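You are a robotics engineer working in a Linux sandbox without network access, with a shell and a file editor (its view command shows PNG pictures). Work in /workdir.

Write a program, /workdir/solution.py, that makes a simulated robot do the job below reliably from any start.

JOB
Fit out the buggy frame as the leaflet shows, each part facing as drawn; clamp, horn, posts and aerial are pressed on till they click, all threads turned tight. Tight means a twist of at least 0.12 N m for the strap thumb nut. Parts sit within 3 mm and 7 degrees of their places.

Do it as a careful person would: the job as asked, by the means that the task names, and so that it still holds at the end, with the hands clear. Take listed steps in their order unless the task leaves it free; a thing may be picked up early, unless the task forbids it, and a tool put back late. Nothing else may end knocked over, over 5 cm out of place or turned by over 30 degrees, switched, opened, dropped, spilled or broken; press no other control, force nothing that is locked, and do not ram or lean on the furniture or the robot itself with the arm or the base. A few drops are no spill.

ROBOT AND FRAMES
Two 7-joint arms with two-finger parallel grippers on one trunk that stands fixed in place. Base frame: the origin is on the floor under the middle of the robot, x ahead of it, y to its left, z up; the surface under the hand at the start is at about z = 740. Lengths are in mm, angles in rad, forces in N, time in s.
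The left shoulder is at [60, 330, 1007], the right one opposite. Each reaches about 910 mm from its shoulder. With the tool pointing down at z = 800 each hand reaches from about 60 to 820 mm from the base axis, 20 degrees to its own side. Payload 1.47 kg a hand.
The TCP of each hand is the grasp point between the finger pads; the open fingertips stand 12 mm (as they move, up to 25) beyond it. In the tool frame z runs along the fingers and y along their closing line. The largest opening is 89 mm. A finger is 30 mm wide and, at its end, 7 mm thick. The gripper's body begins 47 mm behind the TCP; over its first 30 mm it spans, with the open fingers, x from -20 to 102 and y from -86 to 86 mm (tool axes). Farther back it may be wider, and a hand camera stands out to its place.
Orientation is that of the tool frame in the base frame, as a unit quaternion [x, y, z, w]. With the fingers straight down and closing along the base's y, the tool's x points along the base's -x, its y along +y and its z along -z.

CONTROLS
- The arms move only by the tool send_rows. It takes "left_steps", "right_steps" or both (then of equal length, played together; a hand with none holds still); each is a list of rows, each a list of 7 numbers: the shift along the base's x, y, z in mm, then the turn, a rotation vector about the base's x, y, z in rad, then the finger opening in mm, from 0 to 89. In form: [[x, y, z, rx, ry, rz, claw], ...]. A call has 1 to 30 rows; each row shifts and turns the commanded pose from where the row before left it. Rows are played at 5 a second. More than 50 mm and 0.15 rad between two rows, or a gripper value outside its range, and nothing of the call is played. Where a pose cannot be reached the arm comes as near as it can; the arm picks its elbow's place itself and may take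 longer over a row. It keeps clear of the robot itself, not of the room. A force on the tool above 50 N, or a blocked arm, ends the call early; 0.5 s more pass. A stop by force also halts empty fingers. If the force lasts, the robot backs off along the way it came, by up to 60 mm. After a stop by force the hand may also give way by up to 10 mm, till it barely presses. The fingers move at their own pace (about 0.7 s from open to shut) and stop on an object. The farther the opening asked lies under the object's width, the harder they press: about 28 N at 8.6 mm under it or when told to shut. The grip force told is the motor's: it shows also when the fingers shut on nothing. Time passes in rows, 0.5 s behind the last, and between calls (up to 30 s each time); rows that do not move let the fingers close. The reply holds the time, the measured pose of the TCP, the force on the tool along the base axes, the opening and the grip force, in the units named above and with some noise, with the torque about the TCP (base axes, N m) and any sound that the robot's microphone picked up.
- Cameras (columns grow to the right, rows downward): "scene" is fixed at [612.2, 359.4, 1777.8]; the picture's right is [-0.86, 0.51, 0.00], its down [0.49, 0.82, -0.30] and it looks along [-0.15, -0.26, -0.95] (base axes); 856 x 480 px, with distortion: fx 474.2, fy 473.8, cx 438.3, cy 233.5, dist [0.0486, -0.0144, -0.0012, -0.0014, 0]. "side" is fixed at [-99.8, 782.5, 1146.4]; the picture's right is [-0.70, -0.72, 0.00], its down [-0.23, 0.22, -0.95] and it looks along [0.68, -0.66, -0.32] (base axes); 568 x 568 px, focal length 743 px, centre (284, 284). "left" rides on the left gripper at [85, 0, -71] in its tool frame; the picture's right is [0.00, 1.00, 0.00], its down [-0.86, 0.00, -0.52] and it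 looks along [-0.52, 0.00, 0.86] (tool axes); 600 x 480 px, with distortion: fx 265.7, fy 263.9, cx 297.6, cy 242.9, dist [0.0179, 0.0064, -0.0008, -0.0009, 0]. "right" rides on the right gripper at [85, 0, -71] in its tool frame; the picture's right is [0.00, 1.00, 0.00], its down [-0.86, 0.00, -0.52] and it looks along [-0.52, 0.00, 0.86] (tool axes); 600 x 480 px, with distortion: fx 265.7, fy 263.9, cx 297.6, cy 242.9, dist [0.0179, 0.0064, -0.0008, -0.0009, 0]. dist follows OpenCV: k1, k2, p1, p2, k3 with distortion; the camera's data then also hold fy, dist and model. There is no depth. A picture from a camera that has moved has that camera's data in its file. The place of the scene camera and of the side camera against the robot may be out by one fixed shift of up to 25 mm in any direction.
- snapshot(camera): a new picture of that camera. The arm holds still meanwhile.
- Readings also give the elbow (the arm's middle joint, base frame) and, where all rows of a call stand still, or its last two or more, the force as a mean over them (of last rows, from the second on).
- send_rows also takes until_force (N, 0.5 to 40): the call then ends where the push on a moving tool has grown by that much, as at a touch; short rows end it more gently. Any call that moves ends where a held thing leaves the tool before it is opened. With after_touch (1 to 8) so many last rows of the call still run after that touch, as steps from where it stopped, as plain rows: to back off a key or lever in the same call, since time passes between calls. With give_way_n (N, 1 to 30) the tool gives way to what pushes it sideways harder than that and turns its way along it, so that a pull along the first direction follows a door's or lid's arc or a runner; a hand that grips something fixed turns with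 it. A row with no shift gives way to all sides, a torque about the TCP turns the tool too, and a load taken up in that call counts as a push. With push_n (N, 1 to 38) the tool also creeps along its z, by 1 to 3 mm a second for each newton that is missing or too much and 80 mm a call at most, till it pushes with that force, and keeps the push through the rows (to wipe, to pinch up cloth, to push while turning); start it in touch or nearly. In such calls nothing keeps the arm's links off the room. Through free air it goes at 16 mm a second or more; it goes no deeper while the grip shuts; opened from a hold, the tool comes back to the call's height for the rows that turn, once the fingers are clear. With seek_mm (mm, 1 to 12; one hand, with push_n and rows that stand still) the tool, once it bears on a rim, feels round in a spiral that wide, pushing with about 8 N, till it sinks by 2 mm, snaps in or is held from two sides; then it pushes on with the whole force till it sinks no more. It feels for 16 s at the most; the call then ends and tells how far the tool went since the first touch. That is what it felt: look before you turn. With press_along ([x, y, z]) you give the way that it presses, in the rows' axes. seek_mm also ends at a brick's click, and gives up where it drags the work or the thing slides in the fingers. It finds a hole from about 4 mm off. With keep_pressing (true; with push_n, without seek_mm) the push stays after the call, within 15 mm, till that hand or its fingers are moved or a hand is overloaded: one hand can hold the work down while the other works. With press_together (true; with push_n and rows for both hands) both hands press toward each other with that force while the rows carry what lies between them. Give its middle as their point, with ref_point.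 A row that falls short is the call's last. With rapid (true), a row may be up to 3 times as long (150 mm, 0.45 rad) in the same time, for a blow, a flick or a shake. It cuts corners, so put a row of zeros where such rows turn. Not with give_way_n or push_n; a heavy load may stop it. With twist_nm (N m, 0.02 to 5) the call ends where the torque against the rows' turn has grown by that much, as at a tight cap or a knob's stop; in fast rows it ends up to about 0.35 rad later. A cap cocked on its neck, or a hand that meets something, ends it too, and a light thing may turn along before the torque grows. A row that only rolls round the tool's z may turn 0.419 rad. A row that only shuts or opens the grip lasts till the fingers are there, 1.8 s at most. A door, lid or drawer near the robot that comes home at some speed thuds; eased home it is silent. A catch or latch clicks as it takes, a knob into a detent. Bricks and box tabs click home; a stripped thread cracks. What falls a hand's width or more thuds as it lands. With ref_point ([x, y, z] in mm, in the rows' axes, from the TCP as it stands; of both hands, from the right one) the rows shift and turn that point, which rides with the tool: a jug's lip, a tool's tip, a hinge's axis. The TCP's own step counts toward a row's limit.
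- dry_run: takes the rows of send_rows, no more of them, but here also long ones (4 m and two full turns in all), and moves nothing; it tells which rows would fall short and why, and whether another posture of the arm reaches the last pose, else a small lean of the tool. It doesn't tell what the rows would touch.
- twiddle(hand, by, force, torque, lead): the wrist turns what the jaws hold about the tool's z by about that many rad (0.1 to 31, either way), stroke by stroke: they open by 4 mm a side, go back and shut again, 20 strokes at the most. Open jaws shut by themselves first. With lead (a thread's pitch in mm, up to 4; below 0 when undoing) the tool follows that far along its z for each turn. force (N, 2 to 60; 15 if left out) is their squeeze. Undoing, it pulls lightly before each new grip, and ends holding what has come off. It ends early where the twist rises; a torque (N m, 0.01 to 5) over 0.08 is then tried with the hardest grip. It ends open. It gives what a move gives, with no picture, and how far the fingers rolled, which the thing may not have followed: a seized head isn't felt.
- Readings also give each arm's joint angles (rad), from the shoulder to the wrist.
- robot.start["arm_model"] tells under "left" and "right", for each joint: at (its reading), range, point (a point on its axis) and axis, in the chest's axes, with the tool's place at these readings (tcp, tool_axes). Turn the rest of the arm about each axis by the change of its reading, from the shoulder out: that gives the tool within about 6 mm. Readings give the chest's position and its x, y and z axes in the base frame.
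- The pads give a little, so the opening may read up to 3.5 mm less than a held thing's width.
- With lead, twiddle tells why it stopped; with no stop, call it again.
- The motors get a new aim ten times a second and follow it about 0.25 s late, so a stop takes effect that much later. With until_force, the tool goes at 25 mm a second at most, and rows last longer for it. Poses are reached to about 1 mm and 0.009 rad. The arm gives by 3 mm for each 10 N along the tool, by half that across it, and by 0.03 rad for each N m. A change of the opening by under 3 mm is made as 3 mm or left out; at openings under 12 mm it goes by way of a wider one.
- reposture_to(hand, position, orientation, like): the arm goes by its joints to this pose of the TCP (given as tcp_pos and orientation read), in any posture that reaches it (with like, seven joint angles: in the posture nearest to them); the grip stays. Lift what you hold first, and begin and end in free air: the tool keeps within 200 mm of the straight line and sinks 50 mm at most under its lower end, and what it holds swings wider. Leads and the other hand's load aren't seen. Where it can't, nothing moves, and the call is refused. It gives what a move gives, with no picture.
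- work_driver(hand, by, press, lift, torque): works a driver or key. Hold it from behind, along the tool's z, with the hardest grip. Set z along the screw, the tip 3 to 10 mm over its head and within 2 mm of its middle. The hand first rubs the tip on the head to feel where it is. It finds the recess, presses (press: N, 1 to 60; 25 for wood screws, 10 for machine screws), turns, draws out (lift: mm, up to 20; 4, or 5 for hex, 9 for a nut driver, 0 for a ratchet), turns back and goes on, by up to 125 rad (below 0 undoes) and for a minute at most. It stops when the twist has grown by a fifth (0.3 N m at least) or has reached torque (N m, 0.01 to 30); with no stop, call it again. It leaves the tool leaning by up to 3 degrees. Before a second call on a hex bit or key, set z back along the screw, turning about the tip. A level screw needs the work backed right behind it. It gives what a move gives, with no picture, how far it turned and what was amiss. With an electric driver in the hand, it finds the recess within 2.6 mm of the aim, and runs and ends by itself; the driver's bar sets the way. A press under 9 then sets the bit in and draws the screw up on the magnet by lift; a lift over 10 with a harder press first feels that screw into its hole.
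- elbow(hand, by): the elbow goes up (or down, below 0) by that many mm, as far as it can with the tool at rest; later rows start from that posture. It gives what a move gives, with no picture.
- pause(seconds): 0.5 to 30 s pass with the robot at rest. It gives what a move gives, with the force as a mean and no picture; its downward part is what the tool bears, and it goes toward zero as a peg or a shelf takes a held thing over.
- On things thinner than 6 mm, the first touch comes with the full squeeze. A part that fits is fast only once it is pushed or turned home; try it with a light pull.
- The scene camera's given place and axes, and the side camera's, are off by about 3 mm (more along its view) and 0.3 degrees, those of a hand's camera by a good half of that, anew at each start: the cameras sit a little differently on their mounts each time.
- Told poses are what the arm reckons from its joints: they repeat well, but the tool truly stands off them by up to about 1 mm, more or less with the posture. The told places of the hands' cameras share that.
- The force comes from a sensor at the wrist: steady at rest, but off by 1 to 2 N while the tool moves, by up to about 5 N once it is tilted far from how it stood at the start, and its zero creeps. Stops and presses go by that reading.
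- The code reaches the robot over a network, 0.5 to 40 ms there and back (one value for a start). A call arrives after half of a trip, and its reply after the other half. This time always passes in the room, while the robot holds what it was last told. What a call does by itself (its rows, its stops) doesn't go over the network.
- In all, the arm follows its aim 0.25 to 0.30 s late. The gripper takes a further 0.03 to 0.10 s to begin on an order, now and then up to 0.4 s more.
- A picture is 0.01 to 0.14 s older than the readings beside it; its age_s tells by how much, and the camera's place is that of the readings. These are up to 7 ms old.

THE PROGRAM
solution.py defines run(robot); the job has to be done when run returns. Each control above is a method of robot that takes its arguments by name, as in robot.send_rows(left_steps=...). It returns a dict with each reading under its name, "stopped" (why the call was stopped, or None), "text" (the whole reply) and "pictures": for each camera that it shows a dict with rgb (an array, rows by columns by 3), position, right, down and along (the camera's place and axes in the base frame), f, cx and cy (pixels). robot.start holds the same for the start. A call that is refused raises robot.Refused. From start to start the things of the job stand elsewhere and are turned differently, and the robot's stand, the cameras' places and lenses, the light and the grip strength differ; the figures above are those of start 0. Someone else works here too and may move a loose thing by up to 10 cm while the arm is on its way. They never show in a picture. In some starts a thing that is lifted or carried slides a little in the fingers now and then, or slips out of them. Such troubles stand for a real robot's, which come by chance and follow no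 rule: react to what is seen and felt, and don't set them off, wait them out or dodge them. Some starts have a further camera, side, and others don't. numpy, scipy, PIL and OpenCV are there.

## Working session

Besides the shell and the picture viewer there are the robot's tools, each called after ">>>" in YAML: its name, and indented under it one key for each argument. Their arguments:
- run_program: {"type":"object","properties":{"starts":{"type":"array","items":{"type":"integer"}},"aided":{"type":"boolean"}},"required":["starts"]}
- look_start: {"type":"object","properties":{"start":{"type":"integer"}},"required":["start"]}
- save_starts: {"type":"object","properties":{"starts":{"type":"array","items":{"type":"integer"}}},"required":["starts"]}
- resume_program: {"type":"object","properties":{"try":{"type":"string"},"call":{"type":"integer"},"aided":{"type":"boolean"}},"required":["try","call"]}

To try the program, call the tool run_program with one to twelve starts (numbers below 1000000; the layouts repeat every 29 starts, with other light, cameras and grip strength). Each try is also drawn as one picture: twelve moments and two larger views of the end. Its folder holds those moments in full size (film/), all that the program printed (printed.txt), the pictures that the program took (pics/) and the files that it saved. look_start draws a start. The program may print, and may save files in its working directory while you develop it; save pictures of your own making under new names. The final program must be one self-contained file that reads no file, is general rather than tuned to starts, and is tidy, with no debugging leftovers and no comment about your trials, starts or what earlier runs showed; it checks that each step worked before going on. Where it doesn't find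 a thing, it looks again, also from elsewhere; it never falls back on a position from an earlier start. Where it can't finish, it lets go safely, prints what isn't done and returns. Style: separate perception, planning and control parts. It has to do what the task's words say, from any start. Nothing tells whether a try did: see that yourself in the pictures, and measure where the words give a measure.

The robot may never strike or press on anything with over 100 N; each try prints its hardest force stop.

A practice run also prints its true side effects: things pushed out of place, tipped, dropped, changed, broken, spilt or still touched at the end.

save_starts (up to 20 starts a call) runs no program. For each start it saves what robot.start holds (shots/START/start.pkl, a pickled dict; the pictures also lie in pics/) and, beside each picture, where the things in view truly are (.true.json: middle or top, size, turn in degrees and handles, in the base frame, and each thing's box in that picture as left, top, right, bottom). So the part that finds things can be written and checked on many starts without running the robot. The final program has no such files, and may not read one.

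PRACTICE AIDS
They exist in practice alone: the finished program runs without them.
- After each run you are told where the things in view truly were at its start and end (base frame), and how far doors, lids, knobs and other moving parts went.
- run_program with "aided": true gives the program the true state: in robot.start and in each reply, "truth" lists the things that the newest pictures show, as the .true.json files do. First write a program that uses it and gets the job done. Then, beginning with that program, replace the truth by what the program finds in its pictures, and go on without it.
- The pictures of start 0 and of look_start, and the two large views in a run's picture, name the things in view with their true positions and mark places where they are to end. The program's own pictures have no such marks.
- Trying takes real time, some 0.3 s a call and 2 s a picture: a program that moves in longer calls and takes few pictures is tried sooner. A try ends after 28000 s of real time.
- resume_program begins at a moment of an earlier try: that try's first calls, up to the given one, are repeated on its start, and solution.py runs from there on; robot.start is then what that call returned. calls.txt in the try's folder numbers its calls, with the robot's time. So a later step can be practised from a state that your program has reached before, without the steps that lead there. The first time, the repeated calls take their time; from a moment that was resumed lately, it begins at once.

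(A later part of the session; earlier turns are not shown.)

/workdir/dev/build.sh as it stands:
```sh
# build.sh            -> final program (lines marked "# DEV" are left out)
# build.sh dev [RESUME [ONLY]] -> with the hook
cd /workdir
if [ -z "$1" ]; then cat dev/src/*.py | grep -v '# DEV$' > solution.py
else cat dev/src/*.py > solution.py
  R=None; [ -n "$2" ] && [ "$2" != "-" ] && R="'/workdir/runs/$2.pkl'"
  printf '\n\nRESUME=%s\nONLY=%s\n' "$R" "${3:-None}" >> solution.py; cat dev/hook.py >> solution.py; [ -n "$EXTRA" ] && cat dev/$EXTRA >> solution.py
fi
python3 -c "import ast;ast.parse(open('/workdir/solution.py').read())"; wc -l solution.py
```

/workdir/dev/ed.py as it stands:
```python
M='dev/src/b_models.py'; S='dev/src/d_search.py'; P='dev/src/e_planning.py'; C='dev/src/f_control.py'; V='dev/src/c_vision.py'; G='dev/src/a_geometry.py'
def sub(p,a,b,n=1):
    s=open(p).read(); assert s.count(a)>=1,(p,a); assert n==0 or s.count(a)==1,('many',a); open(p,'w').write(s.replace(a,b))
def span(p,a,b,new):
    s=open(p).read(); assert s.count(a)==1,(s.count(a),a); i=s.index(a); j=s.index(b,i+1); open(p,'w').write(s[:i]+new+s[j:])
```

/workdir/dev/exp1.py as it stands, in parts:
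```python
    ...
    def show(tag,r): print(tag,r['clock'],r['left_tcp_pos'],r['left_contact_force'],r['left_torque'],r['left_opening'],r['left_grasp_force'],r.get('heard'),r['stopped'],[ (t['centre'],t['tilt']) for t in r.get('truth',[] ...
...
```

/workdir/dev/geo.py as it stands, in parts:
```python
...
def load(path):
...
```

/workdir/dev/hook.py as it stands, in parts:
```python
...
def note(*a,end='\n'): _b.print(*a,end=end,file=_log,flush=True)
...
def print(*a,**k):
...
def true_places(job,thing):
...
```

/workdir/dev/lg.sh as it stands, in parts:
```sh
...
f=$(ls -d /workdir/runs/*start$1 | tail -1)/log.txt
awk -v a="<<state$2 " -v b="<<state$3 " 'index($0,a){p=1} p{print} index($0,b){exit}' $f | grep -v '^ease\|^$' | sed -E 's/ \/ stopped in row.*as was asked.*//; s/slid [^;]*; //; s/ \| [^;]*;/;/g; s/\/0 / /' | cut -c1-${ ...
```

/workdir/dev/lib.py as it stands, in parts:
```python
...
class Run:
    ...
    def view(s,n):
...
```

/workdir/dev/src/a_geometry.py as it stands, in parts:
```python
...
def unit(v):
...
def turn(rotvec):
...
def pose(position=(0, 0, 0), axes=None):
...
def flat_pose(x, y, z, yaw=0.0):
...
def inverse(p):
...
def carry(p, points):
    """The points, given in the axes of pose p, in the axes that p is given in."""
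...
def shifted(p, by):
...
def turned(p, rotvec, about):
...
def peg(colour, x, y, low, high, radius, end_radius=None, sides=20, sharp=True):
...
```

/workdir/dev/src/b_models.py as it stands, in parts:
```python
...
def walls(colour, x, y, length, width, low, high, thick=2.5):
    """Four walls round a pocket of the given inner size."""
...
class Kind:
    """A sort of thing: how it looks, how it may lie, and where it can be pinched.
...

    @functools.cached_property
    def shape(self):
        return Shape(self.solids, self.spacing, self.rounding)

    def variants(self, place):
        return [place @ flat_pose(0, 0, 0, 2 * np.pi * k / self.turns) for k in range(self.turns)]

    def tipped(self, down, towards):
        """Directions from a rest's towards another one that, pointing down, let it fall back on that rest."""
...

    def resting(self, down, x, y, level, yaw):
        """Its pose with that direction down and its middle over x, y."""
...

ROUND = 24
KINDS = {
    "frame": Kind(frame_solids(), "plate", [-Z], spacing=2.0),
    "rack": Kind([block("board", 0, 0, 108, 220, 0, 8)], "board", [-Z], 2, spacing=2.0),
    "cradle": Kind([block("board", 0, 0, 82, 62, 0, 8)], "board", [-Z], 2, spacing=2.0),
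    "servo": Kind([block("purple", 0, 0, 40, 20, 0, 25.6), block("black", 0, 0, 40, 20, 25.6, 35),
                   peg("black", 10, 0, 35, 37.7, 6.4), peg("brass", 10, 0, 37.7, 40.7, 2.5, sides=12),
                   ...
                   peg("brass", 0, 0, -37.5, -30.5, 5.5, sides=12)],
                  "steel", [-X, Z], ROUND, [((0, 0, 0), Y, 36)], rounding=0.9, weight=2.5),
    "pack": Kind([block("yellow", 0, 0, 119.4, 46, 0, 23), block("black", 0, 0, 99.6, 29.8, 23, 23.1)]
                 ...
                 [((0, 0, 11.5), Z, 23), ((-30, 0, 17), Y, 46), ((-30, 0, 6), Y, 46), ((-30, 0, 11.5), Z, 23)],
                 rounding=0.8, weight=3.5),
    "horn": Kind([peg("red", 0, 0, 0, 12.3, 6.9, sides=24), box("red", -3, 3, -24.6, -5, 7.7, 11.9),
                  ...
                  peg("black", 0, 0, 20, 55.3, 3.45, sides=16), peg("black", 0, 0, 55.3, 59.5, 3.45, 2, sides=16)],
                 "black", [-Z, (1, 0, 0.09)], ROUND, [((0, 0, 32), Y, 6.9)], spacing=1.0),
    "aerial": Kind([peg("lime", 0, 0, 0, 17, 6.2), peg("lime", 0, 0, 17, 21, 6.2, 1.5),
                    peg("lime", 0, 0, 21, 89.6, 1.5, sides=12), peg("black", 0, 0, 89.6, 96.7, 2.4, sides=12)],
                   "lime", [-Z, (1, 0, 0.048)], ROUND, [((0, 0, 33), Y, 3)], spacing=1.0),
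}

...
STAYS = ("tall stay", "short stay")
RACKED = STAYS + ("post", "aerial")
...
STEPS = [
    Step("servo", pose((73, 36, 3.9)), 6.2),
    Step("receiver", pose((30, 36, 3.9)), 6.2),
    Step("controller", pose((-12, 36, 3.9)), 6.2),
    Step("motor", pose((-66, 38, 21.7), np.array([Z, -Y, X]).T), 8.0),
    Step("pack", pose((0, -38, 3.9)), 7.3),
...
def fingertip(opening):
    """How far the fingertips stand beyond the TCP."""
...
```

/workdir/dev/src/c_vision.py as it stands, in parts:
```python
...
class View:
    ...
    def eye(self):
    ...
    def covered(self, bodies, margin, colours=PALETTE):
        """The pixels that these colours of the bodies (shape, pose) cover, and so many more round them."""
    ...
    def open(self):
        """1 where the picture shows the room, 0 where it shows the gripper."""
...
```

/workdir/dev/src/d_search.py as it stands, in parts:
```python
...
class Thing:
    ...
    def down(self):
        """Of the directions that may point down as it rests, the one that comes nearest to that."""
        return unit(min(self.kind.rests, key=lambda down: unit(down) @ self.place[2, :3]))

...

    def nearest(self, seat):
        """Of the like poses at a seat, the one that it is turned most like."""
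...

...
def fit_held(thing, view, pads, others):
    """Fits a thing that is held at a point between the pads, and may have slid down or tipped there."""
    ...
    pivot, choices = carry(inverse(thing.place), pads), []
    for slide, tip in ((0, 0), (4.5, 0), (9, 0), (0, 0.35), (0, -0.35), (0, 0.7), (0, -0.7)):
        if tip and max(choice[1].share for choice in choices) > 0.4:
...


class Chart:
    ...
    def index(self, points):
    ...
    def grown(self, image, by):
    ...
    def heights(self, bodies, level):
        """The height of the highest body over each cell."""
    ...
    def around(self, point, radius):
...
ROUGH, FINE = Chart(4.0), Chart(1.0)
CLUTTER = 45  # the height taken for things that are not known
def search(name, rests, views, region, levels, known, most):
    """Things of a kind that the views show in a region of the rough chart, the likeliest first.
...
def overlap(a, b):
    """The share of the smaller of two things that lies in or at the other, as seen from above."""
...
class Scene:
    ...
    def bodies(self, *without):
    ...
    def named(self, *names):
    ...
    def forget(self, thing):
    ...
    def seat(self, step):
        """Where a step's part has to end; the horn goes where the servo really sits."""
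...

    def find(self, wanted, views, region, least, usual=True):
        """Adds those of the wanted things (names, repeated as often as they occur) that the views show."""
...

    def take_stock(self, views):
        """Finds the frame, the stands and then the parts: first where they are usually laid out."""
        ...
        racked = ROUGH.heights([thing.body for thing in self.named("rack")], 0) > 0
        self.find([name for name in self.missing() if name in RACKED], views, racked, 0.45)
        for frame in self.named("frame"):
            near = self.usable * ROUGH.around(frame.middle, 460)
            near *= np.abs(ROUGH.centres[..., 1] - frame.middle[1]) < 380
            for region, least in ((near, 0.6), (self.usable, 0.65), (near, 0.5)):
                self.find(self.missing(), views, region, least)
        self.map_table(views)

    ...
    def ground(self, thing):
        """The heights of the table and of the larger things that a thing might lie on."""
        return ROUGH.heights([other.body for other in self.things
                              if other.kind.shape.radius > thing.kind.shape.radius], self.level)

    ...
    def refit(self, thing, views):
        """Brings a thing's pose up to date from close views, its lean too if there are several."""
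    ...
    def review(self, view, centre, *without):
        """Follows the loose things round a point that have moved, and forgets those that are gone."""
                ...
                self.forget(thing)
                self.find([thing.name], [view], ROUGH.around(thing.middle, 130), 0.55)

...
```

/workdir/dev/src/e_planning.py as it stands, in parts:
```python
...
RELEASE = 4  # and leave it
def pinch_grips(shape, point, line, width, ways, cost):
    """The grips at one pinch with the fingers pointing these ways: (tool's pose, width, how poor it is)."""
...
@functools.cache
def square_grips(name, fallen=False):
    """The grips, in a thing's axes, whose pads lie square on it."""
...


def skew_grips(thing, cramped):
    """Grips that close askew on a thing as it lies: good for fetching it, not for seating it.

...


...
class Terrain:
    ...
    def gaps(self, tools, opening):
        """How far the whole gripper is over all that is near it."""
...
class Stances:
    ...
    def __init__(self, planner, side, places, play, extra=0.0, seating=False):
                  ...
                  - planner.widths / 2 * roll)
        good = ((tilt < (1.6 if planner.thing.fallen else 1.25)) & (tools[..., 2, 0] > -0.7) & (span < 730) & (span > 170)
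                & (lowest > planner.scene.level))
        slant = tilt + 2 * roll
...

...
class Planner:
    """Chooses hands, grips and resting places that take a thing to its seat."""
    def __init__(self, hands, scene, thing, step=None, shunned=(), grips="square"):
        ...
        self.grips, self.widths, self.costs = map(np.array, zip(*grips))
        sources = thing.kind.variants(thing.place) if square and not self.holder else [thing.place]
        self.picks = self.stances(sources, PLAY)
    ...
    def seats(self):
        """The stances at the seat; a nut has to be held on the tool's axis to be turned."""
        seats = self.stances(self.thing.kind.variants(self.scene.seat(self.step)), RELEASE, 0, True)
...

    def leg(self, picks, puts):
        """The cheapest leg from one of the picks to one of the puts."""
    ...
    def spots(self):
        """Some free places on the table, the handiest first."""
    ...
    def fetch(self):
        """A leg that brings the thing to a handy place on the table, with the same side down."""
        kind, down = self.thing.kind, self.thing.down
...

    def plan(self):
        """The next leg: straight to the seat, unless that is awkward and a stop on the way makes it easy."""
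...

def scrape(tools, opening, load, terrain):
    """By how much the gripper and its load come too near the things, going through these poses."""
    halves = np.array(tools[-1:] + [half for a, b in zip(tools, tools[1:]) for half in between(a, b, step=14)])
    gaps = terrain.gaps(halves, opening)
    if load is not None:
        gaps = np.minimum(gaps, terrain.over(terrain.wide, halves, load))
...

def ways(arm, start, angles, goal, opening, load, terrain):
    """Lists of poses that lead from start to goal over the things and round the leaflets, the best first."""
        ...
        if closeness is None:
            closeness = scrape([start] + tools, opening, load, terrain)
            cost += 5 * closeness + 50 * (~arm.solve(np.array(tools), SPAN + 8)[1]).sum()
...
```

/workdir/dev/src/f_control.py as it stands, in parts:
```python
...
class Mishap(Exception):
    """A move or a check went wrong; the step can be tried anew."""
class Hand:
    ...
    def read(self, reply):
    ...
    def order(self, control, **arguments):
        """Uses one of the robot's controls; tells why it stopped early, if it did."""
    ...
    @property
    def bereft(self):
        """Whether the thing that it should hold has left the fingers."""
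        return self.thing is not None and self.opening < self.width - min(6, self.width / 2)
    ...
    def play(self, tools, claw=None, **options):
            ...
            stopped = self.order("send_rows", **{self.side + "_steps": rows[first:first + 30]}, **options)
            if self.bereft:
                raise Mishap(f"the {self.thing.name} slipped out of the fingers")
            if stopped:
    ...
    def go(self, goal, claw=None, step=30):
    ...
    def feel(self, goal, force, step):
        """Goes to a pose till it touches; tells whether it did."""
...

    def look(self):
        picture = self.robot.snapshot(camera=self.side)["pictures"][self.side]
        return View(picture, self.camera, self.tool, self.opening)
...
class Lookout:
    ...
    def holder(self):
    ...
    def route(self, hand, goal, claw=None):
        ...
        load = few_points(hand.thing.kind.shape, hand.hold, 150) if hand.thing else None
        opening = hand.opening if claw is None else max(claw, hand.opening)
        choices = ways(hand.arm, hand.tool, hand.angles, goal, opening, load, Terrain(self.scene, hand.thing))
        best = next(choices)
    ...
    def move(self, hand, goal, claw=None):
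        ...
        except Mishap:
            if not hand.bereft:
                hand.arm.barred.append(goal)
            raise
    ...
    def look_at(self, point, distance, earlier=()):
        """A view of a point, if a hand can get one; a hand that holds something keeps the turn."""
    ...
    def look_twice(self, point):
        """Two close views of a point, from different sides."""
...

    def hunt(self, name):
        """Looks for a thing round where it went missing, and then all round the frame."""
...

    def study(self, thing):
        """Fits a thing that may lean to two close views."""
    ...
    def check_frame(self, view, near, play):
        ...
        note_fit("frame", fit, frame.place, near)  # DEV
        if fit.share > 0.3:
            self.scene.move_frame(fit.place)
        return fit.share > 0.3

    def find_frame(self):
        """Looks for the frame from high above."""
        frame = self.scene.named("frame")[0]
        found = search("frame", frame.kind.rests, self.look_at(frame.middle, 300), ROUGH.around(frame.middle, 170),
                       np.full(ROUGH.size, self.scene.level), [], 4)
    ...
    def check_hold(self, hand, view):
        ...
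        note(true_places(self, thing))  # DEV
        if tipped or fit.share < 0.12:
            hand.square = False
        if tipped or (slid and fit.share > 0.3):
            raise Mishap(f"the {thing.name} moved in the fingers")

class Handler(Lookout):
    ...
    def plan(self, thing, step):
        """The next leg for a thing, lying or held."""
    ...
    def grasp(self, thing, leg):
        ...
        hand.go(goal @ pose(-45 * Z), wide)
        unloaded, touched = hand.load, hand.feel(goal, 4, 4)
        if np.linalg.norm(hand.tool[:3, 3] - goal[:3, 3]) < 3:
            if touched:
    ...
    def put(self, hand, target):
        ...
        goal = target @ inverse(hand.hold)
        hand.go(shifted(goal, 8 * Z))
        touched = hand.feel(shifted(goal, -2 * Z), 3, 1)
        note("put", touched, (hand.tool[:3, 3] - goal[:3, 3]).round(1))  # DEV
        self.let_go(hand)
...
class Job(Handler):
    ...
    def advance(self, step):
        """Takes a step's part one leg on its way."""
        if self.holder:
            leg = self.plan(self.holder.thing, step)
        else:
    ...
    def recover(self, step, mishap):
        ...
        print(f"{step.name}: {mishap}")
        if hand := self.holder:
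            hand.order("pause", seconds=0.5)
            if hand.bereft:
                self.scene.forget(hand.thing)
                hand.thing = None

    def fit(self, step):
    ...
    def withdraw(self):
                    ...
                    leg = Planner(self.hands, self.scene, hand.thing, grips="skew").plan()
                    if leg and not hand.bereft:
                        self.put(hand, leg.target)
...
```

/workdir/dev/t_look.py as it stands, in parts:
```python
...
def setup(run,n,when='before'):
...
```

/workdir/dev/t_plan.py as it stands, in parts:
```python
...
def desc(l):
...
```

```bash
cd /workdir; cat > /tmp/e2.py <<'EOF'
exec(open('dev/ed.py').read())
# models
sub(M,'''    def tipped(self, down, towards):''','''    @functools.cached_property
    def downs(self):
        """For each of its rests, all the like directions."""
        return np.array([[like[:3, :3] @ unit(down) for like in self.variants(np.eye(4))] for down in self.rests])

    def tipped(self, down, towards):''')
sub(M,'''    "cradle": Kind(''','''    "holders": Kind([wall for x in (28, -28) for wall in walls("board", x, 79, 6.5, 31.5, 8, 17)]
                    + [peg("board", x, y, 8, 17, 2.5, sides=8) for x in (30, -30) for y in (15, -33, -81)],
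                    "board", [-Z], spacing=2.0),
    "cradle": Kind(''')
sub(M,'''[((0, 0, 32), Y, 6.9)], spacing=1.0),''','''[((0, 0, 32), Y, 6.9)], [((0, 0, 9), Y, 13.8)],
                 spacing=1.0),''')
sub(M,'''[((0, 0, 33), Y, 3)], spacing=1.0),''','''[((0, 0, 33), Y, 3)],
                   [((0, 0, 9), Y, 12.4), ((0, 0, 60), Y, 3)], spacing=1.0),''')
# search
span(S,'''        return unit(min(self.kind.rests, key''','''    def nearest(self, seat)''','''        return min(np.vstack(self.kind.downs), key=lambda down: down @ self.place[2, :3])

    @property
    def fallen(self):
        """Whether it lies otherwise than is to be expected."""
        return (self.kind.downs[:self.kind.usual] @ self.down).max() < 0.99

''')
sub(S,'(9, 0), (0, 0.35)','(9, 0), (14, 0), (0, 0.35)')
span(S,'''    def find(self, wanted''','''    def take_stock''','''    def spot(self, wanted, views, region, least, usual=True):
        """Those of the wanted things (names, repeated as often as they occur) that the views show."""
        wanted, known = list(wanted), self.bodies()
        bases = self.named("rack", "cradle") if usual else self.things
        levels = ROUGH.heights([thing.body for thing in bases], self.level)
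        found = [thing for name in dict.fromkeys(wanted) for thing in search(
            name, KINDS[name].rests[:KINDS[name].usual if usual else None], views, region, levels, known, 8)]
        spotted = []
        for thing in sorted(found, key=lambda thing: -thing.score):
            rivals = spotted + [other for other in self.things if other.kind.key == thing.kind.key]
            if thing.name in wanted and thing.score > least and all(overlap(thing, other) < 0.3 for other in rivals):
                wanted.remove(thing.name)
                spotted.append(thing)
        return spotted

    def add(self, things):
        """Takes things in; they account for what was not known where they lie."""
        self.things += things
        explained = ROUGH.grown(ROUGH.heights([thing.body for thing in things], 0), 20) > 0
        self.unknown[explained & (self.unknown <= self.level + CLUTTER)] = self.level
        return things

    def find(self, *search_for, **how):
        return self.add(self.spot(*search_for, **how))

''')
sub(S,'''views, racked, 0.45)
        for frame''','''views, racked, 0.45)
        for rack, stay in itertools.product(self.named("rack"), self.named(*STAYS)[:1]):
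            along = carry(inverse(rack.place), stay.middle)[1]
            self.things.append(Thing("holders", rack.place @ flat_pose(0, along, 0, np.pi * (along < 0))
                                     @ pose(-SOCKETS * Y)))
        for frame''')
sub(M,'walls("board", x, 79,','walls("board", x, SOCKETS,')
sub(M,'''ROUND = 24
''','''ROUND = 24
SOCKETS = 79  # where the stays stand along their rack
''')
sub(S,'''        return ROUGH.heights([other.body for other in self.things
                              if other.kind.shape.radius > thing.kind.shape.radius], self.level)''','''        larger = [other for other in self.things if other.kind.shape.radius > thing.kind.shape.radius]
        return ROUGH.heights([other.body for other in larger if thing.fallen or other.name != "holders"], self.level)''')
sub(S,'''self.find([thing.name], [view], ROUGH.around(thing.middle, 130), 0.55)''','''self.find([thing.name], [view], ROUGH.around(thing.middle, 130), 0.55)''')
# planning
span(P,'''def square_grips(name, fallen=False):''','''def skew_grips''','''def square_grips(name, spare=False):
    """The grips, in a thing's axes, whose pads lie square on it: at its usual pinches or at its spare ones."""
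    kind, grips = KINDS[name], []
    for number, (point, line, width) in enumerate(kind.spares if spare else kind.pinches):
        line = unit(line)
        ways = turn(np.outer(np.radians(np.arange(0, 360, 10)), line)) @ (-Z if abs(line[2]) < 0.9 else X)
        grips += pinch_grips(kind.shape, point, line, width, ways, 8 if spare else number)
    return grips


''')
span(P,'''        if self.holder:
            grips = [(inverse''','''        sources = thing.kind.variants''','''        spares = square_grips(thing.name, True) if thing.fallen and not self.holder else []
        if self.holder:
            choice = [(inverse(self.holder.hold), self.holder.width, 0.0)]
        else:
            choice = ([] if square else skew_grips(thing, grips == "cramped")) or square_grips(thing.name)
        self.grips, self.widths, self.costs = map(np.array, zip(*choice, *spares))
        self.spare = np.arange(len(self.grips)) >= len(choice)
''')
span(P,'''        """The stances at the seat; a nut''','''    def leg(self''','''        """The stances at the seat: not with a spare grip, and with a nut on the tool's axis to be turned."""
        seats = self.stances(self.thing.kind.variants(self.scene.seat(self.step)), RELEASE, 0, True)
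        off_axis = np.linalg.norm(self.grips[:, :2, 3] + 15 * self.grips[:, :2, 2], axis=1)
        askew = ((self.grips[:, 2, 2] > -0.997) | (off_axis > 2)) & (self.step.fastening == "thread")
        for stances in seats.values():
            stances.costs[:, self.spare | askew] = np.inf
        return seats

''')
span(P,'''        """A leg that brings the thing to a handy place''','''    def plan(self)''','''        """A leg that brings the thing to a handy place on the table, if it can with the same side down."""
        downs = [self.thing.down] + ([self.grips[0, :3, 2]] if self.holder else [])
        stands = list(itertools.product((0, 4, 12, 25) if self.holder else (0,), np.arange(8) * np.pi / 4))
        for down, spot in itertools.product(downs, self.spots()):
            puts = [self.thing.kind.resting(down, *spot, self.scene.level + drop, yaw) for drop, yaw in stands]
            if leg := self.leg(self.picks, self.stances(puts, RELEASE, [2 * drop for drop, _ in stands])):
                leg.last = False
                return leg
        return None

''')
sub(P,'''        good = ((tilt < (1.6 if planner.thing.fallen else 1.25)) & (tools[..., 2, 0] > -0.7) & (span < 730) & (span > 170)
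                & (lowest > planner.scene.level))''','''        good = ((tilt < (1.6 if planner.thing.fallen else 1.25)) & (tools[..., 2, 0] > -0.7)
                & (span < 730) & (span > 170) & (lowest > planner.scene.level))''')
sub(P,'def scrape(tools, opening, load, terrain):','def scrape(tools, openings, load, terrain):')
sub(P,'    gaps = terrain.gaps(halves, opening)\n','    gaps = np.min([terrain.gaps(halves, opening) for opening in openings], 0)\n')
sub(P,'def ways(arm, start, angles, goal, opening, load, terrain):','def ways(arm, start, angles, goal, openings, load, terrain):')
sub(P,'scrape([start] + tools, opening, load, terrain)','scrape([start] + tools, openings, load, terrain)')
# control
sub(C,'''        opening = hand.opening if claw is None else max(claw, hand.opening)
        choices = ways(hand.arm, hand.tool, hand.angles, goal, opening, load''','''        openings = [hand.opening] if claw is None or abs(claw - hand.opening) < 3 else [hand.opening, claw]
        choices = ways(hand.arm, hand.tool, hand.angles, goal, openings, load''')
sub(C,'''    def bereft(self):
        """Whether the thing that it should hold has left the fingers."""''','''    def slipped(self):
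        """Whether the fingers have shut much farther than on the thing that they should hold."""''')
sub(C,'''            if self.bereft:
                raise Mishap(f"the {self.thing.name} slipped out of the fingers")''','''            if self.slipped:
                raise Mishap(f"the {self.thing.name} slipped")''')
sub(C,'''            if not hand.bereft:
                hand.arm''','''            if not hand.slipped:
                hand.arm''')
sub(C,'''    def look(self):
''','''    def still_holds(self):
        """Shuts the fingers anew on the held thing; tells whether it is still between them."""
        self.order("send_rows", **{self.side + "_steps": [[0] * 7] * 2})
        note("still", self.opening, end=" ")  # DEV
        if self.opening < self.width - 3.5:
            self.width, self.square = self.opening + 1, False
        return self.opening > 1.5

    def look(self):
''')
sub(C,'''        if hand := self.holder:
            hand.order("pause", seconds=0.5)
            if hand.bereft:
                self.scene.forget(hand.thing)
                hand.thing = None
''','''        if (hand := self.holder) and not hand.still_holds():
            self.scene.forget(hand.thing)
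            hand.thing = None
''')
sub(C,'if leg and not hand.bereft:','if leg and hand.still_holds():')
span(C,'''    def hunt(self, name):''','''    def study(self''','''    def sightings(self, name):
        """What may be a missing thing: round where it was lost, then all round the frame, the faint ones last."""
        scene = self.scene
        middle = np.r_[scene.named("frame")[0].middle[:2], scene.level]
        lost = [np.r_[place[:2], scene.level] for place in scene.lost.get(name, [])]
        points = [middle + (x, y, 0) for x in (-220, -30, 160) for y in (-350, -120, 110, 340)]
        points.sort(key=lambda point: np.linalg.norm(point - (lost or [middle])[-1]))
        region = ROUGH.grown(scene.top, 24) * ROUGH.around(middle, 540) * (scene.unknown < scene.level + 60)
        region *= np.abs(ROUGH.centres[..., 1] - middle[1]) < 470
        for place in lost:
            if sum(np.linalg.norm(place - other) < 15 for other in lost) > 2:
                region *= 1 - ROUGH.around(place, 25)
        views, faint = [], []
        for point, clear in [(point, 0.35) for point in 3 * lost[-1:]] + [(point, 0.5) for point in points]:
            views = views[-2:] + self.look_at(point, 250, views[-2:])
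            if views:
                scene.review(views[-1], point)
                for thing in scene.spot([name], views[-1:], region * ROUGH.around(point, 220), 0.35, usual=False):
                    if thing.score > clear:
                        region *= 1 - ROUGH.around(thing.middle, 12)
                        yield thing
                    else:
                        faint.append(thing)
        for thing in sorted(faint, key=lambda thing: -thing.score):
            if region[ROUGH.index(thing.middle)]:
                region *= 1 - ROUGH.around(thing.middle, 20)
                yield thing

    def hunt(self, name):
        """Finds a missing thing: the first sighting that close views bear out, or else the likeliest one."""
        studied = []
        for thing in self.sightings(name):
            note("hunted", name, thing.middle.round(), round(thing.score, 2))  # DEV
            self.scene.things.append(thing)
            try:
                views = self.look_twice(thing.middle)
                studied += [thing] if views and self.scene.refit(thing, views) else []
            finally:
                self.scene.things.remove(thing)
            note("studied", thing in studied, round(thing.score, 2), true_places(self, thing))  # DEV
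            if thing in studied and thing.score > 0.52:
                break
        if not studied:
            raise Mishap(f"the {name} is not found")
        self.scene.add([max(studied, key=lambda thing: thing.score)])

''')
sub(C,'''        if tipped or fit.share < 0.12:
            hand.square = False
        if tipped or (slid and fit.share > 0.3):
''','''        if tipped or (hand.square and fit.share < 0.15):
            hand.square = False
            raise Mishap(f"the {thing.name} is no longer square in the fingers")
        if slid and fit.share > 0.3:
''')
sub(C,'''        hand.go(shifted(goal, 8 * Z))
        touched = hand.feel(shifted(goal, -2 * Z), 3, 1)
        note("put", touched, (hand''','''        if not hand.feel(shifted(goal, 6 * Z), 5, 4):
            hand.feel(shifted(goal, -2 * Z), 3, 1)
        note("put", (hand''')
sub(C,'''        unloaded, touched = hand.load, hand.feel(goal, 4, 4)
''','''        unloaded = hand.load
        touched = hand.feel(goal, 4, 4)
''')
sub(M,'weight=2.5','weight=1.8'); sub(M,'weight=3.5','weight=3.4')
EOF
python3 /tmp/e2.py; bash dev/build.sh dev; grep -n 'bereft\|square_grips' dev/*.py dev/src/*.py | cut -c1-140; cat dev/t_plan.py | head -40
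```

```text
2521 solution.py
dev/src/e_planning.py:132:def square_grips(name, spare=False):
dev/src/e_planning.py:293:        spares = square_grips(thing.name, True) if thing.fallen and not self.holder else []
dev/src/e_planning.py:297:            choice = ([] if square else skew_grips(thing, grips == "cramped")) or square_grips(thing.name)
from t_all import *
def desc(l):
    t=lambda p:int(round(np.degrees(np.arccos(np.clip(-(p@l.grip)[2,2],-1,1)))))
    return f"{l.side[0]}{l.width:.0f}:{t(l.source)}/{t(l.target)}({l.cost:.0f})"+"*"*(not l.square)
def settle(th):
    now=-th.place[2,:3]
    for d in sorted(th.kind.rests,key=lambda d:unit(d)[2]):
        if unit(d)@now>0.995 or any(t@now>0.995 for t in th.kind.tipped(d,now)): return d
    return th.down
if __name__=='__main__':
  for s in [int(a) for a in sys.argv[2:]]:
    sc,arms=load_layout(s); out=[]; T0=time.time()
    for step in STEPS:
        th=[t for t in sc.named(step.name) if not t.seated]
        if not th:
            out.append(step.name+' MISSING'); sc.things.append(Thing(step.name,sc.seat(step),1,True)); continue
        th=min(th,key=lambda t:np.linalg.norm(t.middle-sc.seat(step)[:3,3])); txt=step.name+(str(th.down.round(1)).replace(' ','') if th.fallen else '')+' '; t0=time.time()
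        for k in range(4):
            l=Planner(arms,sc,th,step).plan() or Planner(arms,sc,th,step,grips="skew").plan() or Planner(arms,sc,th,step,grips="cramped").plan()
            if not l: txt+='NONE'; break
            txt+=desc(l)
            if l.last: break
            th.place=l.target
            d=settle(th)
            th.place=th.kind.resting(d,*th.middle[:2],740,0); th.place=turned(th.place,Z*yaw_of(l.target@inverse(th.place)),th.middle)
        th.place=sc.seat(step); th.seated=True
        dt=time.time()-t0
        if os.environ.get("V"): print(txt,round(dt,1),flush=True)
        if k or dt>4 or not l or l.cost>7: out.append(txt+(f' {dt:.0f}s' if dt>4 else ''))
    print(s,round(time.time()-T0),' | '.join(out),flush=True)
```

```bash
cd /workdir; cat > /tmp/e3.py <<'EOF'
exec(open('dev/ed.py').read())
span(C,'''        if fit.share > 0.3:
            hand.hold, thing.place''','''            raise Mishap(f"the {thing.name} moved in''','''        if fit.share > 0.3:
            hand.hold, thing.place = hold, fit.place
        note(true_places(self, thing))  # DEV
        if hand.square and (tipped or fit.share < 0.15):
            hand.square = False
            raise Mishap(f"the {thing.name} is no longer square in the fingers")
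        if fit.share > 0.3 and (tipped or slid):
''')
EOF
python3 /tmp/e3.py; export OMP_NUM_THREADS=1 OPENBLAS_NUM_THREADS=1; cat > /tmp/t.py <<'EOF'
import sys; sys.path.insert(0,'/workdir/dev')
from t_look import *
r,sc,hands=setup('038_start181',31,'before')
st=r.looks[31]['before']; th=sc.things[st['held']]; h=hands['left']; h.thing,h.hold,h.width=th,shifted(st['hold'],15*Z),31; th.place=h.tool@h.hold
l=Planner(hands,sc,th,STEPS[3],grips='skew').plan(); print(th.down,th.fallen,desc(l))
r,sc,hands=setup('038_start181',29,'before'); st=r.looks[29]['before']; th=sc.things[st['held']]; th.place=r.looks[29]['tool']@st['hold']; v=r.view(29)
f=fit_held(th,v,carry(v.tool,(fingertip(v.opening)-6)*Z),sc.bodies(th)); print(f.share,(f.place-th.place)[:3,3])
r,sc,hands=setup('038_start183',141,'after'); th=sc.named('aerial')[0]
st=pickle.load(open(r.dir+'/stateS.pkl','rb'))['things']; rack=sc.named('rack')[0]; stay=Thing(*[t for t in st if t[0] in STAYS][0])
along = carry(inverse(rack.place), stay.middle)[1]
sc.things.append(Thing("holders", rack.place @ flat_pose(0, along, 0, np.pi * (along < 0)) @ pose(-SOCKETS * Y)))
for g in ('square','skew'):
    l=Planner(hands,sc,th,STEPS[16],grips=g).plan(); print(g,l and desc(l),l and l.target[2,:3].round(2))
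v=r.view(141); cv2.imwrite('/workdir/out/m1.png',cv2.resize(np.uint8(np.clip(v.rgb[...,::-1]*(1-0.5*v.covered([sc.things[-1].body],0)[...,None]*[0,1,1]),0,255)),None,fx=1.3,fy=1.3))
EOF
timeout 300 python3 /tmp/t.py; timeout 250 python3 dev/t_plan.py x 3 12
```

```text
[ 1. -0.  0.] False l31:0/0(0)*
0.3333333333333333 [  0.049  -0.254 -14.912]
square r12:3/3(31) [-1.    0.   -0.05]
skew r40:0/0(5)* [-1.    0.   -0.05]
3 14 horn r32:0/0(19)l32:0/67(11)l14:0/0(1) 8s | clamp l60:20/70(8)l60:0/0(0) | nut l22:0/0(4)l22:0/0(1) | nut r22:10/10(5)l22:0/0(1)
12 9 horn l32:0/67(20)r14:0/0(1) | clamp r60:10/10(16)l60:20/70(7)r60:0/0(-0) | nut r22:30/30(7)l22:0/0(1)
```

View /workdir/out/m1.png

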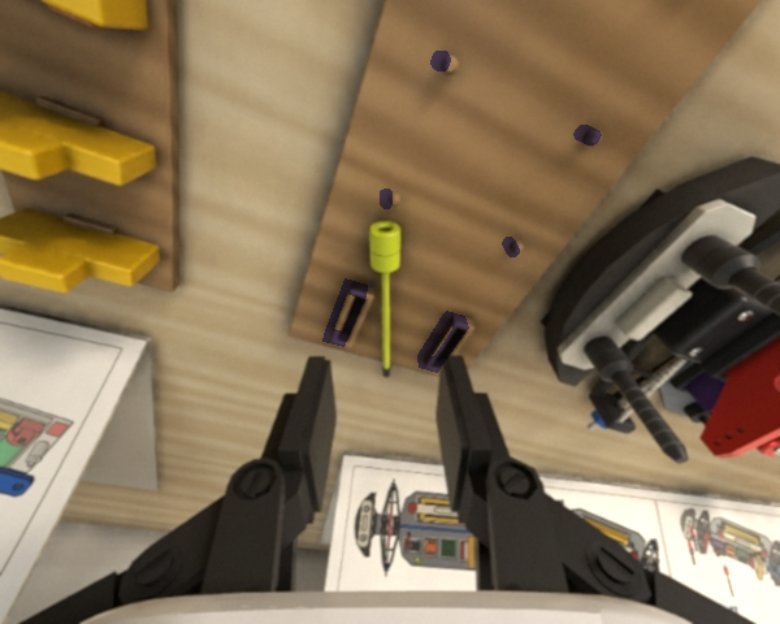

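```bash
cd /workdir; cat > /tmp/e4.py <<'EOF'
exec(open('dev/ed.py').read())
span(S,'''        for rack, stay in itertools''','''        for frame in self.named("frame"):
            near''','''        for rack, stay in itertools.product(self.named("rack"), self.named(*STAYS)[:1]):
            x, y, _ = carry(inverse(rack.place), stay.middle)
            from_stay = flat_pose(x, y, 0, np.pi * (y < 0)) @ pose((-np.sign(x * y) * SOCKET[0], -SOCKET[1], 0))
            self.things.append(Thing("holders", rack.place @ from_stay))
''')
sub(M,'SOCKETS = 79  # where the stays stand along their rack','SOCKET = 28, 79  # where a stay stands on the rack; the other one mirrors it')
sub(M,'[wall for x in (28, -28) for wall in walls("board", x, SOCKETS, 6.5, 31.5, 8, 17)]','[wall for side in (1, -1) for wall in walls("board", side * SOCKET[0], SOCKET[1], 6.5, 31.5, 8, 17)]')
EOF
python3 /tmp/e4.py; export OMP_NUM_THREADS=1 OPENBLAS_NUM_THREADS=1; cat > /tmp/t.py <<'EOF'
import sys; sys.path.insert(0,'/workdir/dev')
from lib import *
d='/workdir/runs/038_start183/'; st=pickle.load(open(d+'stateS.pkl','rb'))['things']; rack=Thing(*[t for t in st if t[0]=='rack'][0]); stay=Thing(*[t for t in st if t[0] in STAYS][0])
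x, y, _ = carry(inverse(rack.place), stay.middle)
from_stay = flat_pose(x, y, 0, np.pi * (y < 0)) @ pose((-np.sign(x * y) * SOCKET[0], -SOCKET[1], 0))
H=rack.place@from_stay; print([carry(inverse(H),t[1][:3,3]).round() for t in st if t[0] in RACKED])
s=pickle.load(open(d+'state15.pkl','rb')); s['things'].append(('holders',H,0,False)); pickle.dump(s,open(d+'state15b.pkl','wb'))
EOF
python3 /tmp/t.py; bash dev/build.sh dev 038_start181/state2 '[3]'
```

```text
[array([-28.,  79.,   8.]), array([ 29., -33.,   8.]), array([-30., -34.,   8.]), array([31., 15.,  8.]), array([28., 78.,  8.])]
2521 solution.py
```

>>> resume_program:
  try: "038_start181"
  call: 103
  aided: true

```text
start 181: the program ran to its end; ended at 245 s after 44 calls; force stops 0; side effects: none; picture: runs/039_start181/film.png
truly, at the start (base frame, mm): buggy motor middle [475.0, 410.0, 758.0], turned 92.0 degrees; speed controller middle [559.0, 428.0, 751.0], turned -11.0 degrees; receiver middle [500.0, 321.0, 749.0], turned -175.0 degrees; steering servo middle [522.0, -220.0, 762.0], turned 103.0 degrees; drive pack middle [512.0, 190.0, 751.0], turned -90.0 degrees; pack strap middle [535.0, -9.0, 749.0], turned -86.0 degrees; front buffer middle [622.0, 315.0, 749.0], turned -91.0 degrees; buffer brace middle [451.0, -2.0, 748.0], turned 22.0 degrees; short red damper stay middle [750.0, -153.0, 767.0], turned -90.0 degrees; tall blue damper stay middle [750.0, -209.0, 774.0], turned -90.0 degrees; motor clamp middle [439.0, 239.0, 748.0], turned 52.0 degrees; strap thumb nut middle [443.0, -98.0, 746.0], turned 112.0 degrees; body post middle [638.0, -151.0, 778.0], turned -90.0 degrees; strap thumb nut middle [487.0, -134.0, 746.0], turned 78.0 degrees; body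 post middle [638.0, -211.0, 778.0], turned -90.0 degrees; servo horn middle [875.0, -267.0, 746.0], turned -30.0 degrees
truly, at the end (base frame, mm): buggy motor middle [718.0, 179.0, 762.0], turned -90.0 degrees; speed controller middle [716.0, 117.0, 755.0], turned 90.0 degrees; receiver middle [716.0, 75.0, 753.0], turned 90.0 degrees; steering servo middle [716.0, 32.0, 766.0], turned -91.0 degrees; drive pack middle [512.0, 190.0, 751.0], turned -90.0 degrees; pack strap middle [535.0, -9.0, 749.0], turned -86.0 degrees; front buffer middle [622.0, 315.0, 749.0], turned -91.0 degrees; buffer brace middle [451.0, -2.0, 748.0], turned 22.0 degrees; short red damper stay middle [750.0, -153.0, 767.0], turned -90.0 degrees; tall blue damper stay middle [750.0, -209.0, 774.0], turned -90.0 degrees; motor clamp middle [439.0, 239.0, 748.0], turned 52.0 degrees; strap thumb nut middle [443.0, -98.0, 746.0], turned 112.0 degrees; body post middle [638.0, -151.0, 778.0], turned -90.0 degrees; strap thumb nut middle [487.0, -134.0, 746.0], turned 78.0 degrees; body post middle [638.0, -211.0, 778.0], turned -90.0 degrees; servo horn middle [875.0, -267.0, 746.0], turned -30.0 degrees
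motor: the motor moved in the fingers
n
    try: _run(robot)
         ~~~~^^^^^^^
  File "solution.py", line 2423, in run
    task(step)
    ~~~~^^^^^^
  File "solution.py", line 2389, in recheck
    views = self.look_at(thing.middle, 170)
                         ^^^^^^^^^^^^
AttributeError: 'NoneType' object has no attribute 'middle'
```

```bash
cd /workdir; cut -c1-170 runs/039*/log.txt | sed -E 's/ \| [^;]*;/;/g' | grep -v '^$' | head -24; bash dev/build.sh dev 038_start183/state15b '[16]'
```

```text
#0 lying 0.46/0 -0.6 -1.2 -0.0; TRUE [-0.6  0.6 -0. ] tilt 0/90 yaw 92.0/-88
== motor: left w36.0 last True square True cost 1.6 t=190.9 [0, 0] grip 35.5 False
weight 0.3 #1 held 0.37/106 0.0 -0.0 14.1; TRUE [-0.1  0.7 -1.8] tilt 8/92 yaw 92.0/-88
!! motor: the motor moved in the fingers (call 112)
still 30.4 #2 held 0.39/106 -0.3 -0.1 0.0; TRUE [-1.   0.2 -2.5] tilt 8/91 yaw -180.0/0
put [-0.3 -0.1  2.3]
#3 #4 rests 0.57 [ 1.  0. -0.] TRUE [-0.4  0.3 -0. ] tilt 9/90 yaw -180.0/0
#5 lying 0.38/0 0.5 0.4 -0.0; TRUE [-0.9 -0.1  0. ] tilt 9/90 yaw -180.0/0
== motor: left w36.0 last True square True cost 2.4 t=222.1 [0, 0] grip 35.2 False
weight 1.7 #6 held 0.35/112 -1.3 0.0 -0.0; TRUE [0.6 1.  0.2] tilt 10/90 yaw -180.0/-0
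#7 frame 0.63/357 0.3 0.8 0.1; held 0.63/104 1.0 -0.0 -0.0; TRUE [ 0.4  0.3 -0.6] tilt 10/92 yaw -90.0/90
#8 frame 0.62/309 -0.1 0.0 0.0; held 0.72/96 0.2 -0.1 -0.1; TRUE [0.4 0.6 0.1] tilt 10/90 yaw -90.0/90
over [ 0.2 -0.1] down [ 1.  -0.2 -0.1]
#9 frame 0.74/511 -0.0 0.4 0.1; seated 0.73/0 0.3 -0.5 0.0; TRUE [ 0.   0.5 -0.5] tilt 11/90 yaw -90.0/90
<<state3 call 147 clock 244.8 real 198 cpu 5>>
Traceback (most recent call last):
  File "solution.py", line 2517, in run
    try: _run(robot)
         ~~~~^^^^^^^
  File "solution.py", line 2423, in run
    task(step)
    ~~~~^^^^^^
  File "solution.py", line 2389, in recheck
    views = self.look_at(thing.middle, 170)
2521 solution.py
```

>>> resume_program:
  try: "038_start183"
  call: 787
  aided: true

```text
start 183: the program ran to its end; ended at 1459 s after 113 calls; force stops 0; side effects: none; picture: runs/040_start183/film.png
truly, at the start (base frame, mm): buggy motor middle [757.0, 237.0, 758.0], turned -9.0 degrees; speed controller middle [493.0, 347.0, 751.0], turned -124.0 degrees; receiver middle [349.0, 83.0, 749.0], turned -17.0 degrees; steering servo middle [373.0, -279.0, 762.0], turned 154.0 degrees; drive pack middle [423.0, 96.0, 751.0], turned -95.0 degrees; pack strap middle [451.0, -110.0, 749.0], turned -95.0 degrees; front buffer middle [568.0, 279.0, 749.0], turned 178.0 degrees; buffer brace middle [378.0, -37.0, 748.0], turned 45.0 degrees; short red damper stay middle [642.0, -241.0, 767.0], turned -91.0 degrees; tall blue damper stay middle [641.0, -297.0, 774.0], turned -91.0 degrees; motor clamp middle [425.0, 263.0, 748.0], turned 116.0 degrees; strap thumb nut middle [436.0, -425.0, 746.0], turned -160.0 degrees; body post middle [530.0, -237.0, 778.0], turned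 -91.0 degrees; strap thumb nut middle [569.0, -350.0, 746.0], turned -135.0 degrees; body post middle [528.0, -297.0, 778.0], turned -91.0 degrees; servo horn middle [501.0, -369.0, 746.0], turned -54.0 degrees
truly, at the end (base frame, mm): buggy motor middle [621.0, 77.0, 762.0], turned -92.0 degrees; speed controller middle [618.0, 17.0, 755.0], turned -91.0 degrees; receiver middle [617.0, -25.0, 753.0], turned -92.0 degrees; steering servo middle [616.0, -68.0, 766.0], turned -91.0 degrees; drive pack middle [544.0, 7.0, 755.0], turned 89.0 degrees; pack strap middle [544.0, 7.0, 776.0], turned -92.0 degrees; front buffer middle [576.0, -182.0, 753.0], turned -92.0 degrees; buffer brace middle [576.0, -180.0, 770.0], turned 88.0 degrees; short red damper stay middle [579.0, -122.0, 789.0], turned 88.0 degrees; tall blue damper stay middle [586.0, 136.0, 796.0], turned -92.0 degrees; motor clamp middle [622.0, 71.0, 767.0], turned 89.0 degrees; strap thumb nut middle [546.0, 85.0, 779.0], turned 127.0 degrees; body post middle [605.0, -180.0, 797.0], turned 178.0 degrees; strap thumb nut middle [542.0, -71.0, 779.0], turned -70.0 degrees; body post middle [549.0, -179.0, 797.0], turned 134.0 degrees; servo horn middle [606.0, -78.0, 791.0], turned -90.0 degrees
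aerial: the aerial moved in the fingers
All parts are fitted.
```

```bash
cd /workdir; cut -c1-170 runs/040*/log.txt | sed -E 's/ \| [^;]*;/;/g' | grep -v '^$' | head -40
```

```text
#0 hunted aerial [ 634. -280.  753.] 0.71
#1 #2 studied True 0.79 
#3 #4 studied 0.79/0 -0.3 0.2 0.0; 
#5 lying 0.75/0 0.3 -0.3 0.0; 
== aerial: right w12.4 last False square True cost 31.4 t=1320.3 [3, 3] grip 12.8 False
weight 0.0 #6 held 0.79/183 -0.1 -0.0 0.0; 
#7 held 0.84/186 -0.3 -0.0 0.0; 
put [-0.6  0.5 -0.2]
#8 #9 rests 0.87 [-1.    0.   -0.05] 
#10 lying 0.88/0 -0.6 0.1 0.0; 
== aerial: left w3.0 last False square True cost 17.3 t=1375.7 [53, 40] grip 3.2 True
weight 0.2 #11 held 0.86/88 -0.2 -0.1 -0.0; 
#12 held 0.87/87 0.8 -0.1 -0.0; 
put [0.  0.4 0.6]
#13 #14 rests 0.88 [ 0. -0.  1.] 
#15 lying 0.89/0 0.2 -0.1 0.0; 
== aerial: left w3.0 last True square True cost 4.5 t=1413.9 [20, 20] grip 3.2 False
weight 0.0 #16 held 0.78/80 -1.6 -0.3 3.3; 
!! aerial: the aerial moved in the fingers (call 865)
still 3.2 #17 frame 0.56/213 0.3 0.4 -0.5; held 0.79/78 -0.4 0.1 -0.0; 
#18 frame 0.60/225 -0.1 0.1 -0.0; held 0.72/71 -0.4 -0.2 -0.0; 
#19 frame 0.56/222 -0.0 -0.0 -0.0; held 0.84/67 -0.7 -0.0 -0.0; 
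#20 frame 0.54/225 -0.0 0.0 -0.0; held 0.80/69 -0.1 -0.0 0.0; 
over [-0.8  0.7] down [ 0.3 -0.2  0.4]
(5N 0.1) (3N -4.3) (6N -4.4) (10N -4.5) (14N -4.5) (18N -4.7) (19N -6.2 click) (23N -6.2 click) press [ 0.5  0.1 -6.2] [-6.8, 7.1, 23.4] True
#21 frame 0.51/226 0.7 -1.0 -0.2; 
<<state16 call 892 clock 1449.0 real 1545 cpu 18>>
#22 frame 0.48/341 -0.6 0.2 -0.3; seated 0.78/0 0.5 0.4 -0.0; TRUE [ 0.7 -0.5 -0.1] tilt 0/0 yaw -92.0/-92
#23 frame 0.71/317 0.5 -1.2 0.0; seated 0.84/0 0.1 0.4 -0.0; TRUE [ 0.2 -0.3 -0.6] tilt 0/0 yaw 88.0/-91
!! All parts are fitted. (call 900)
```

```bash
cd /workdir; bash dev/build.sh dev
```

```text
2521 solution.py
```

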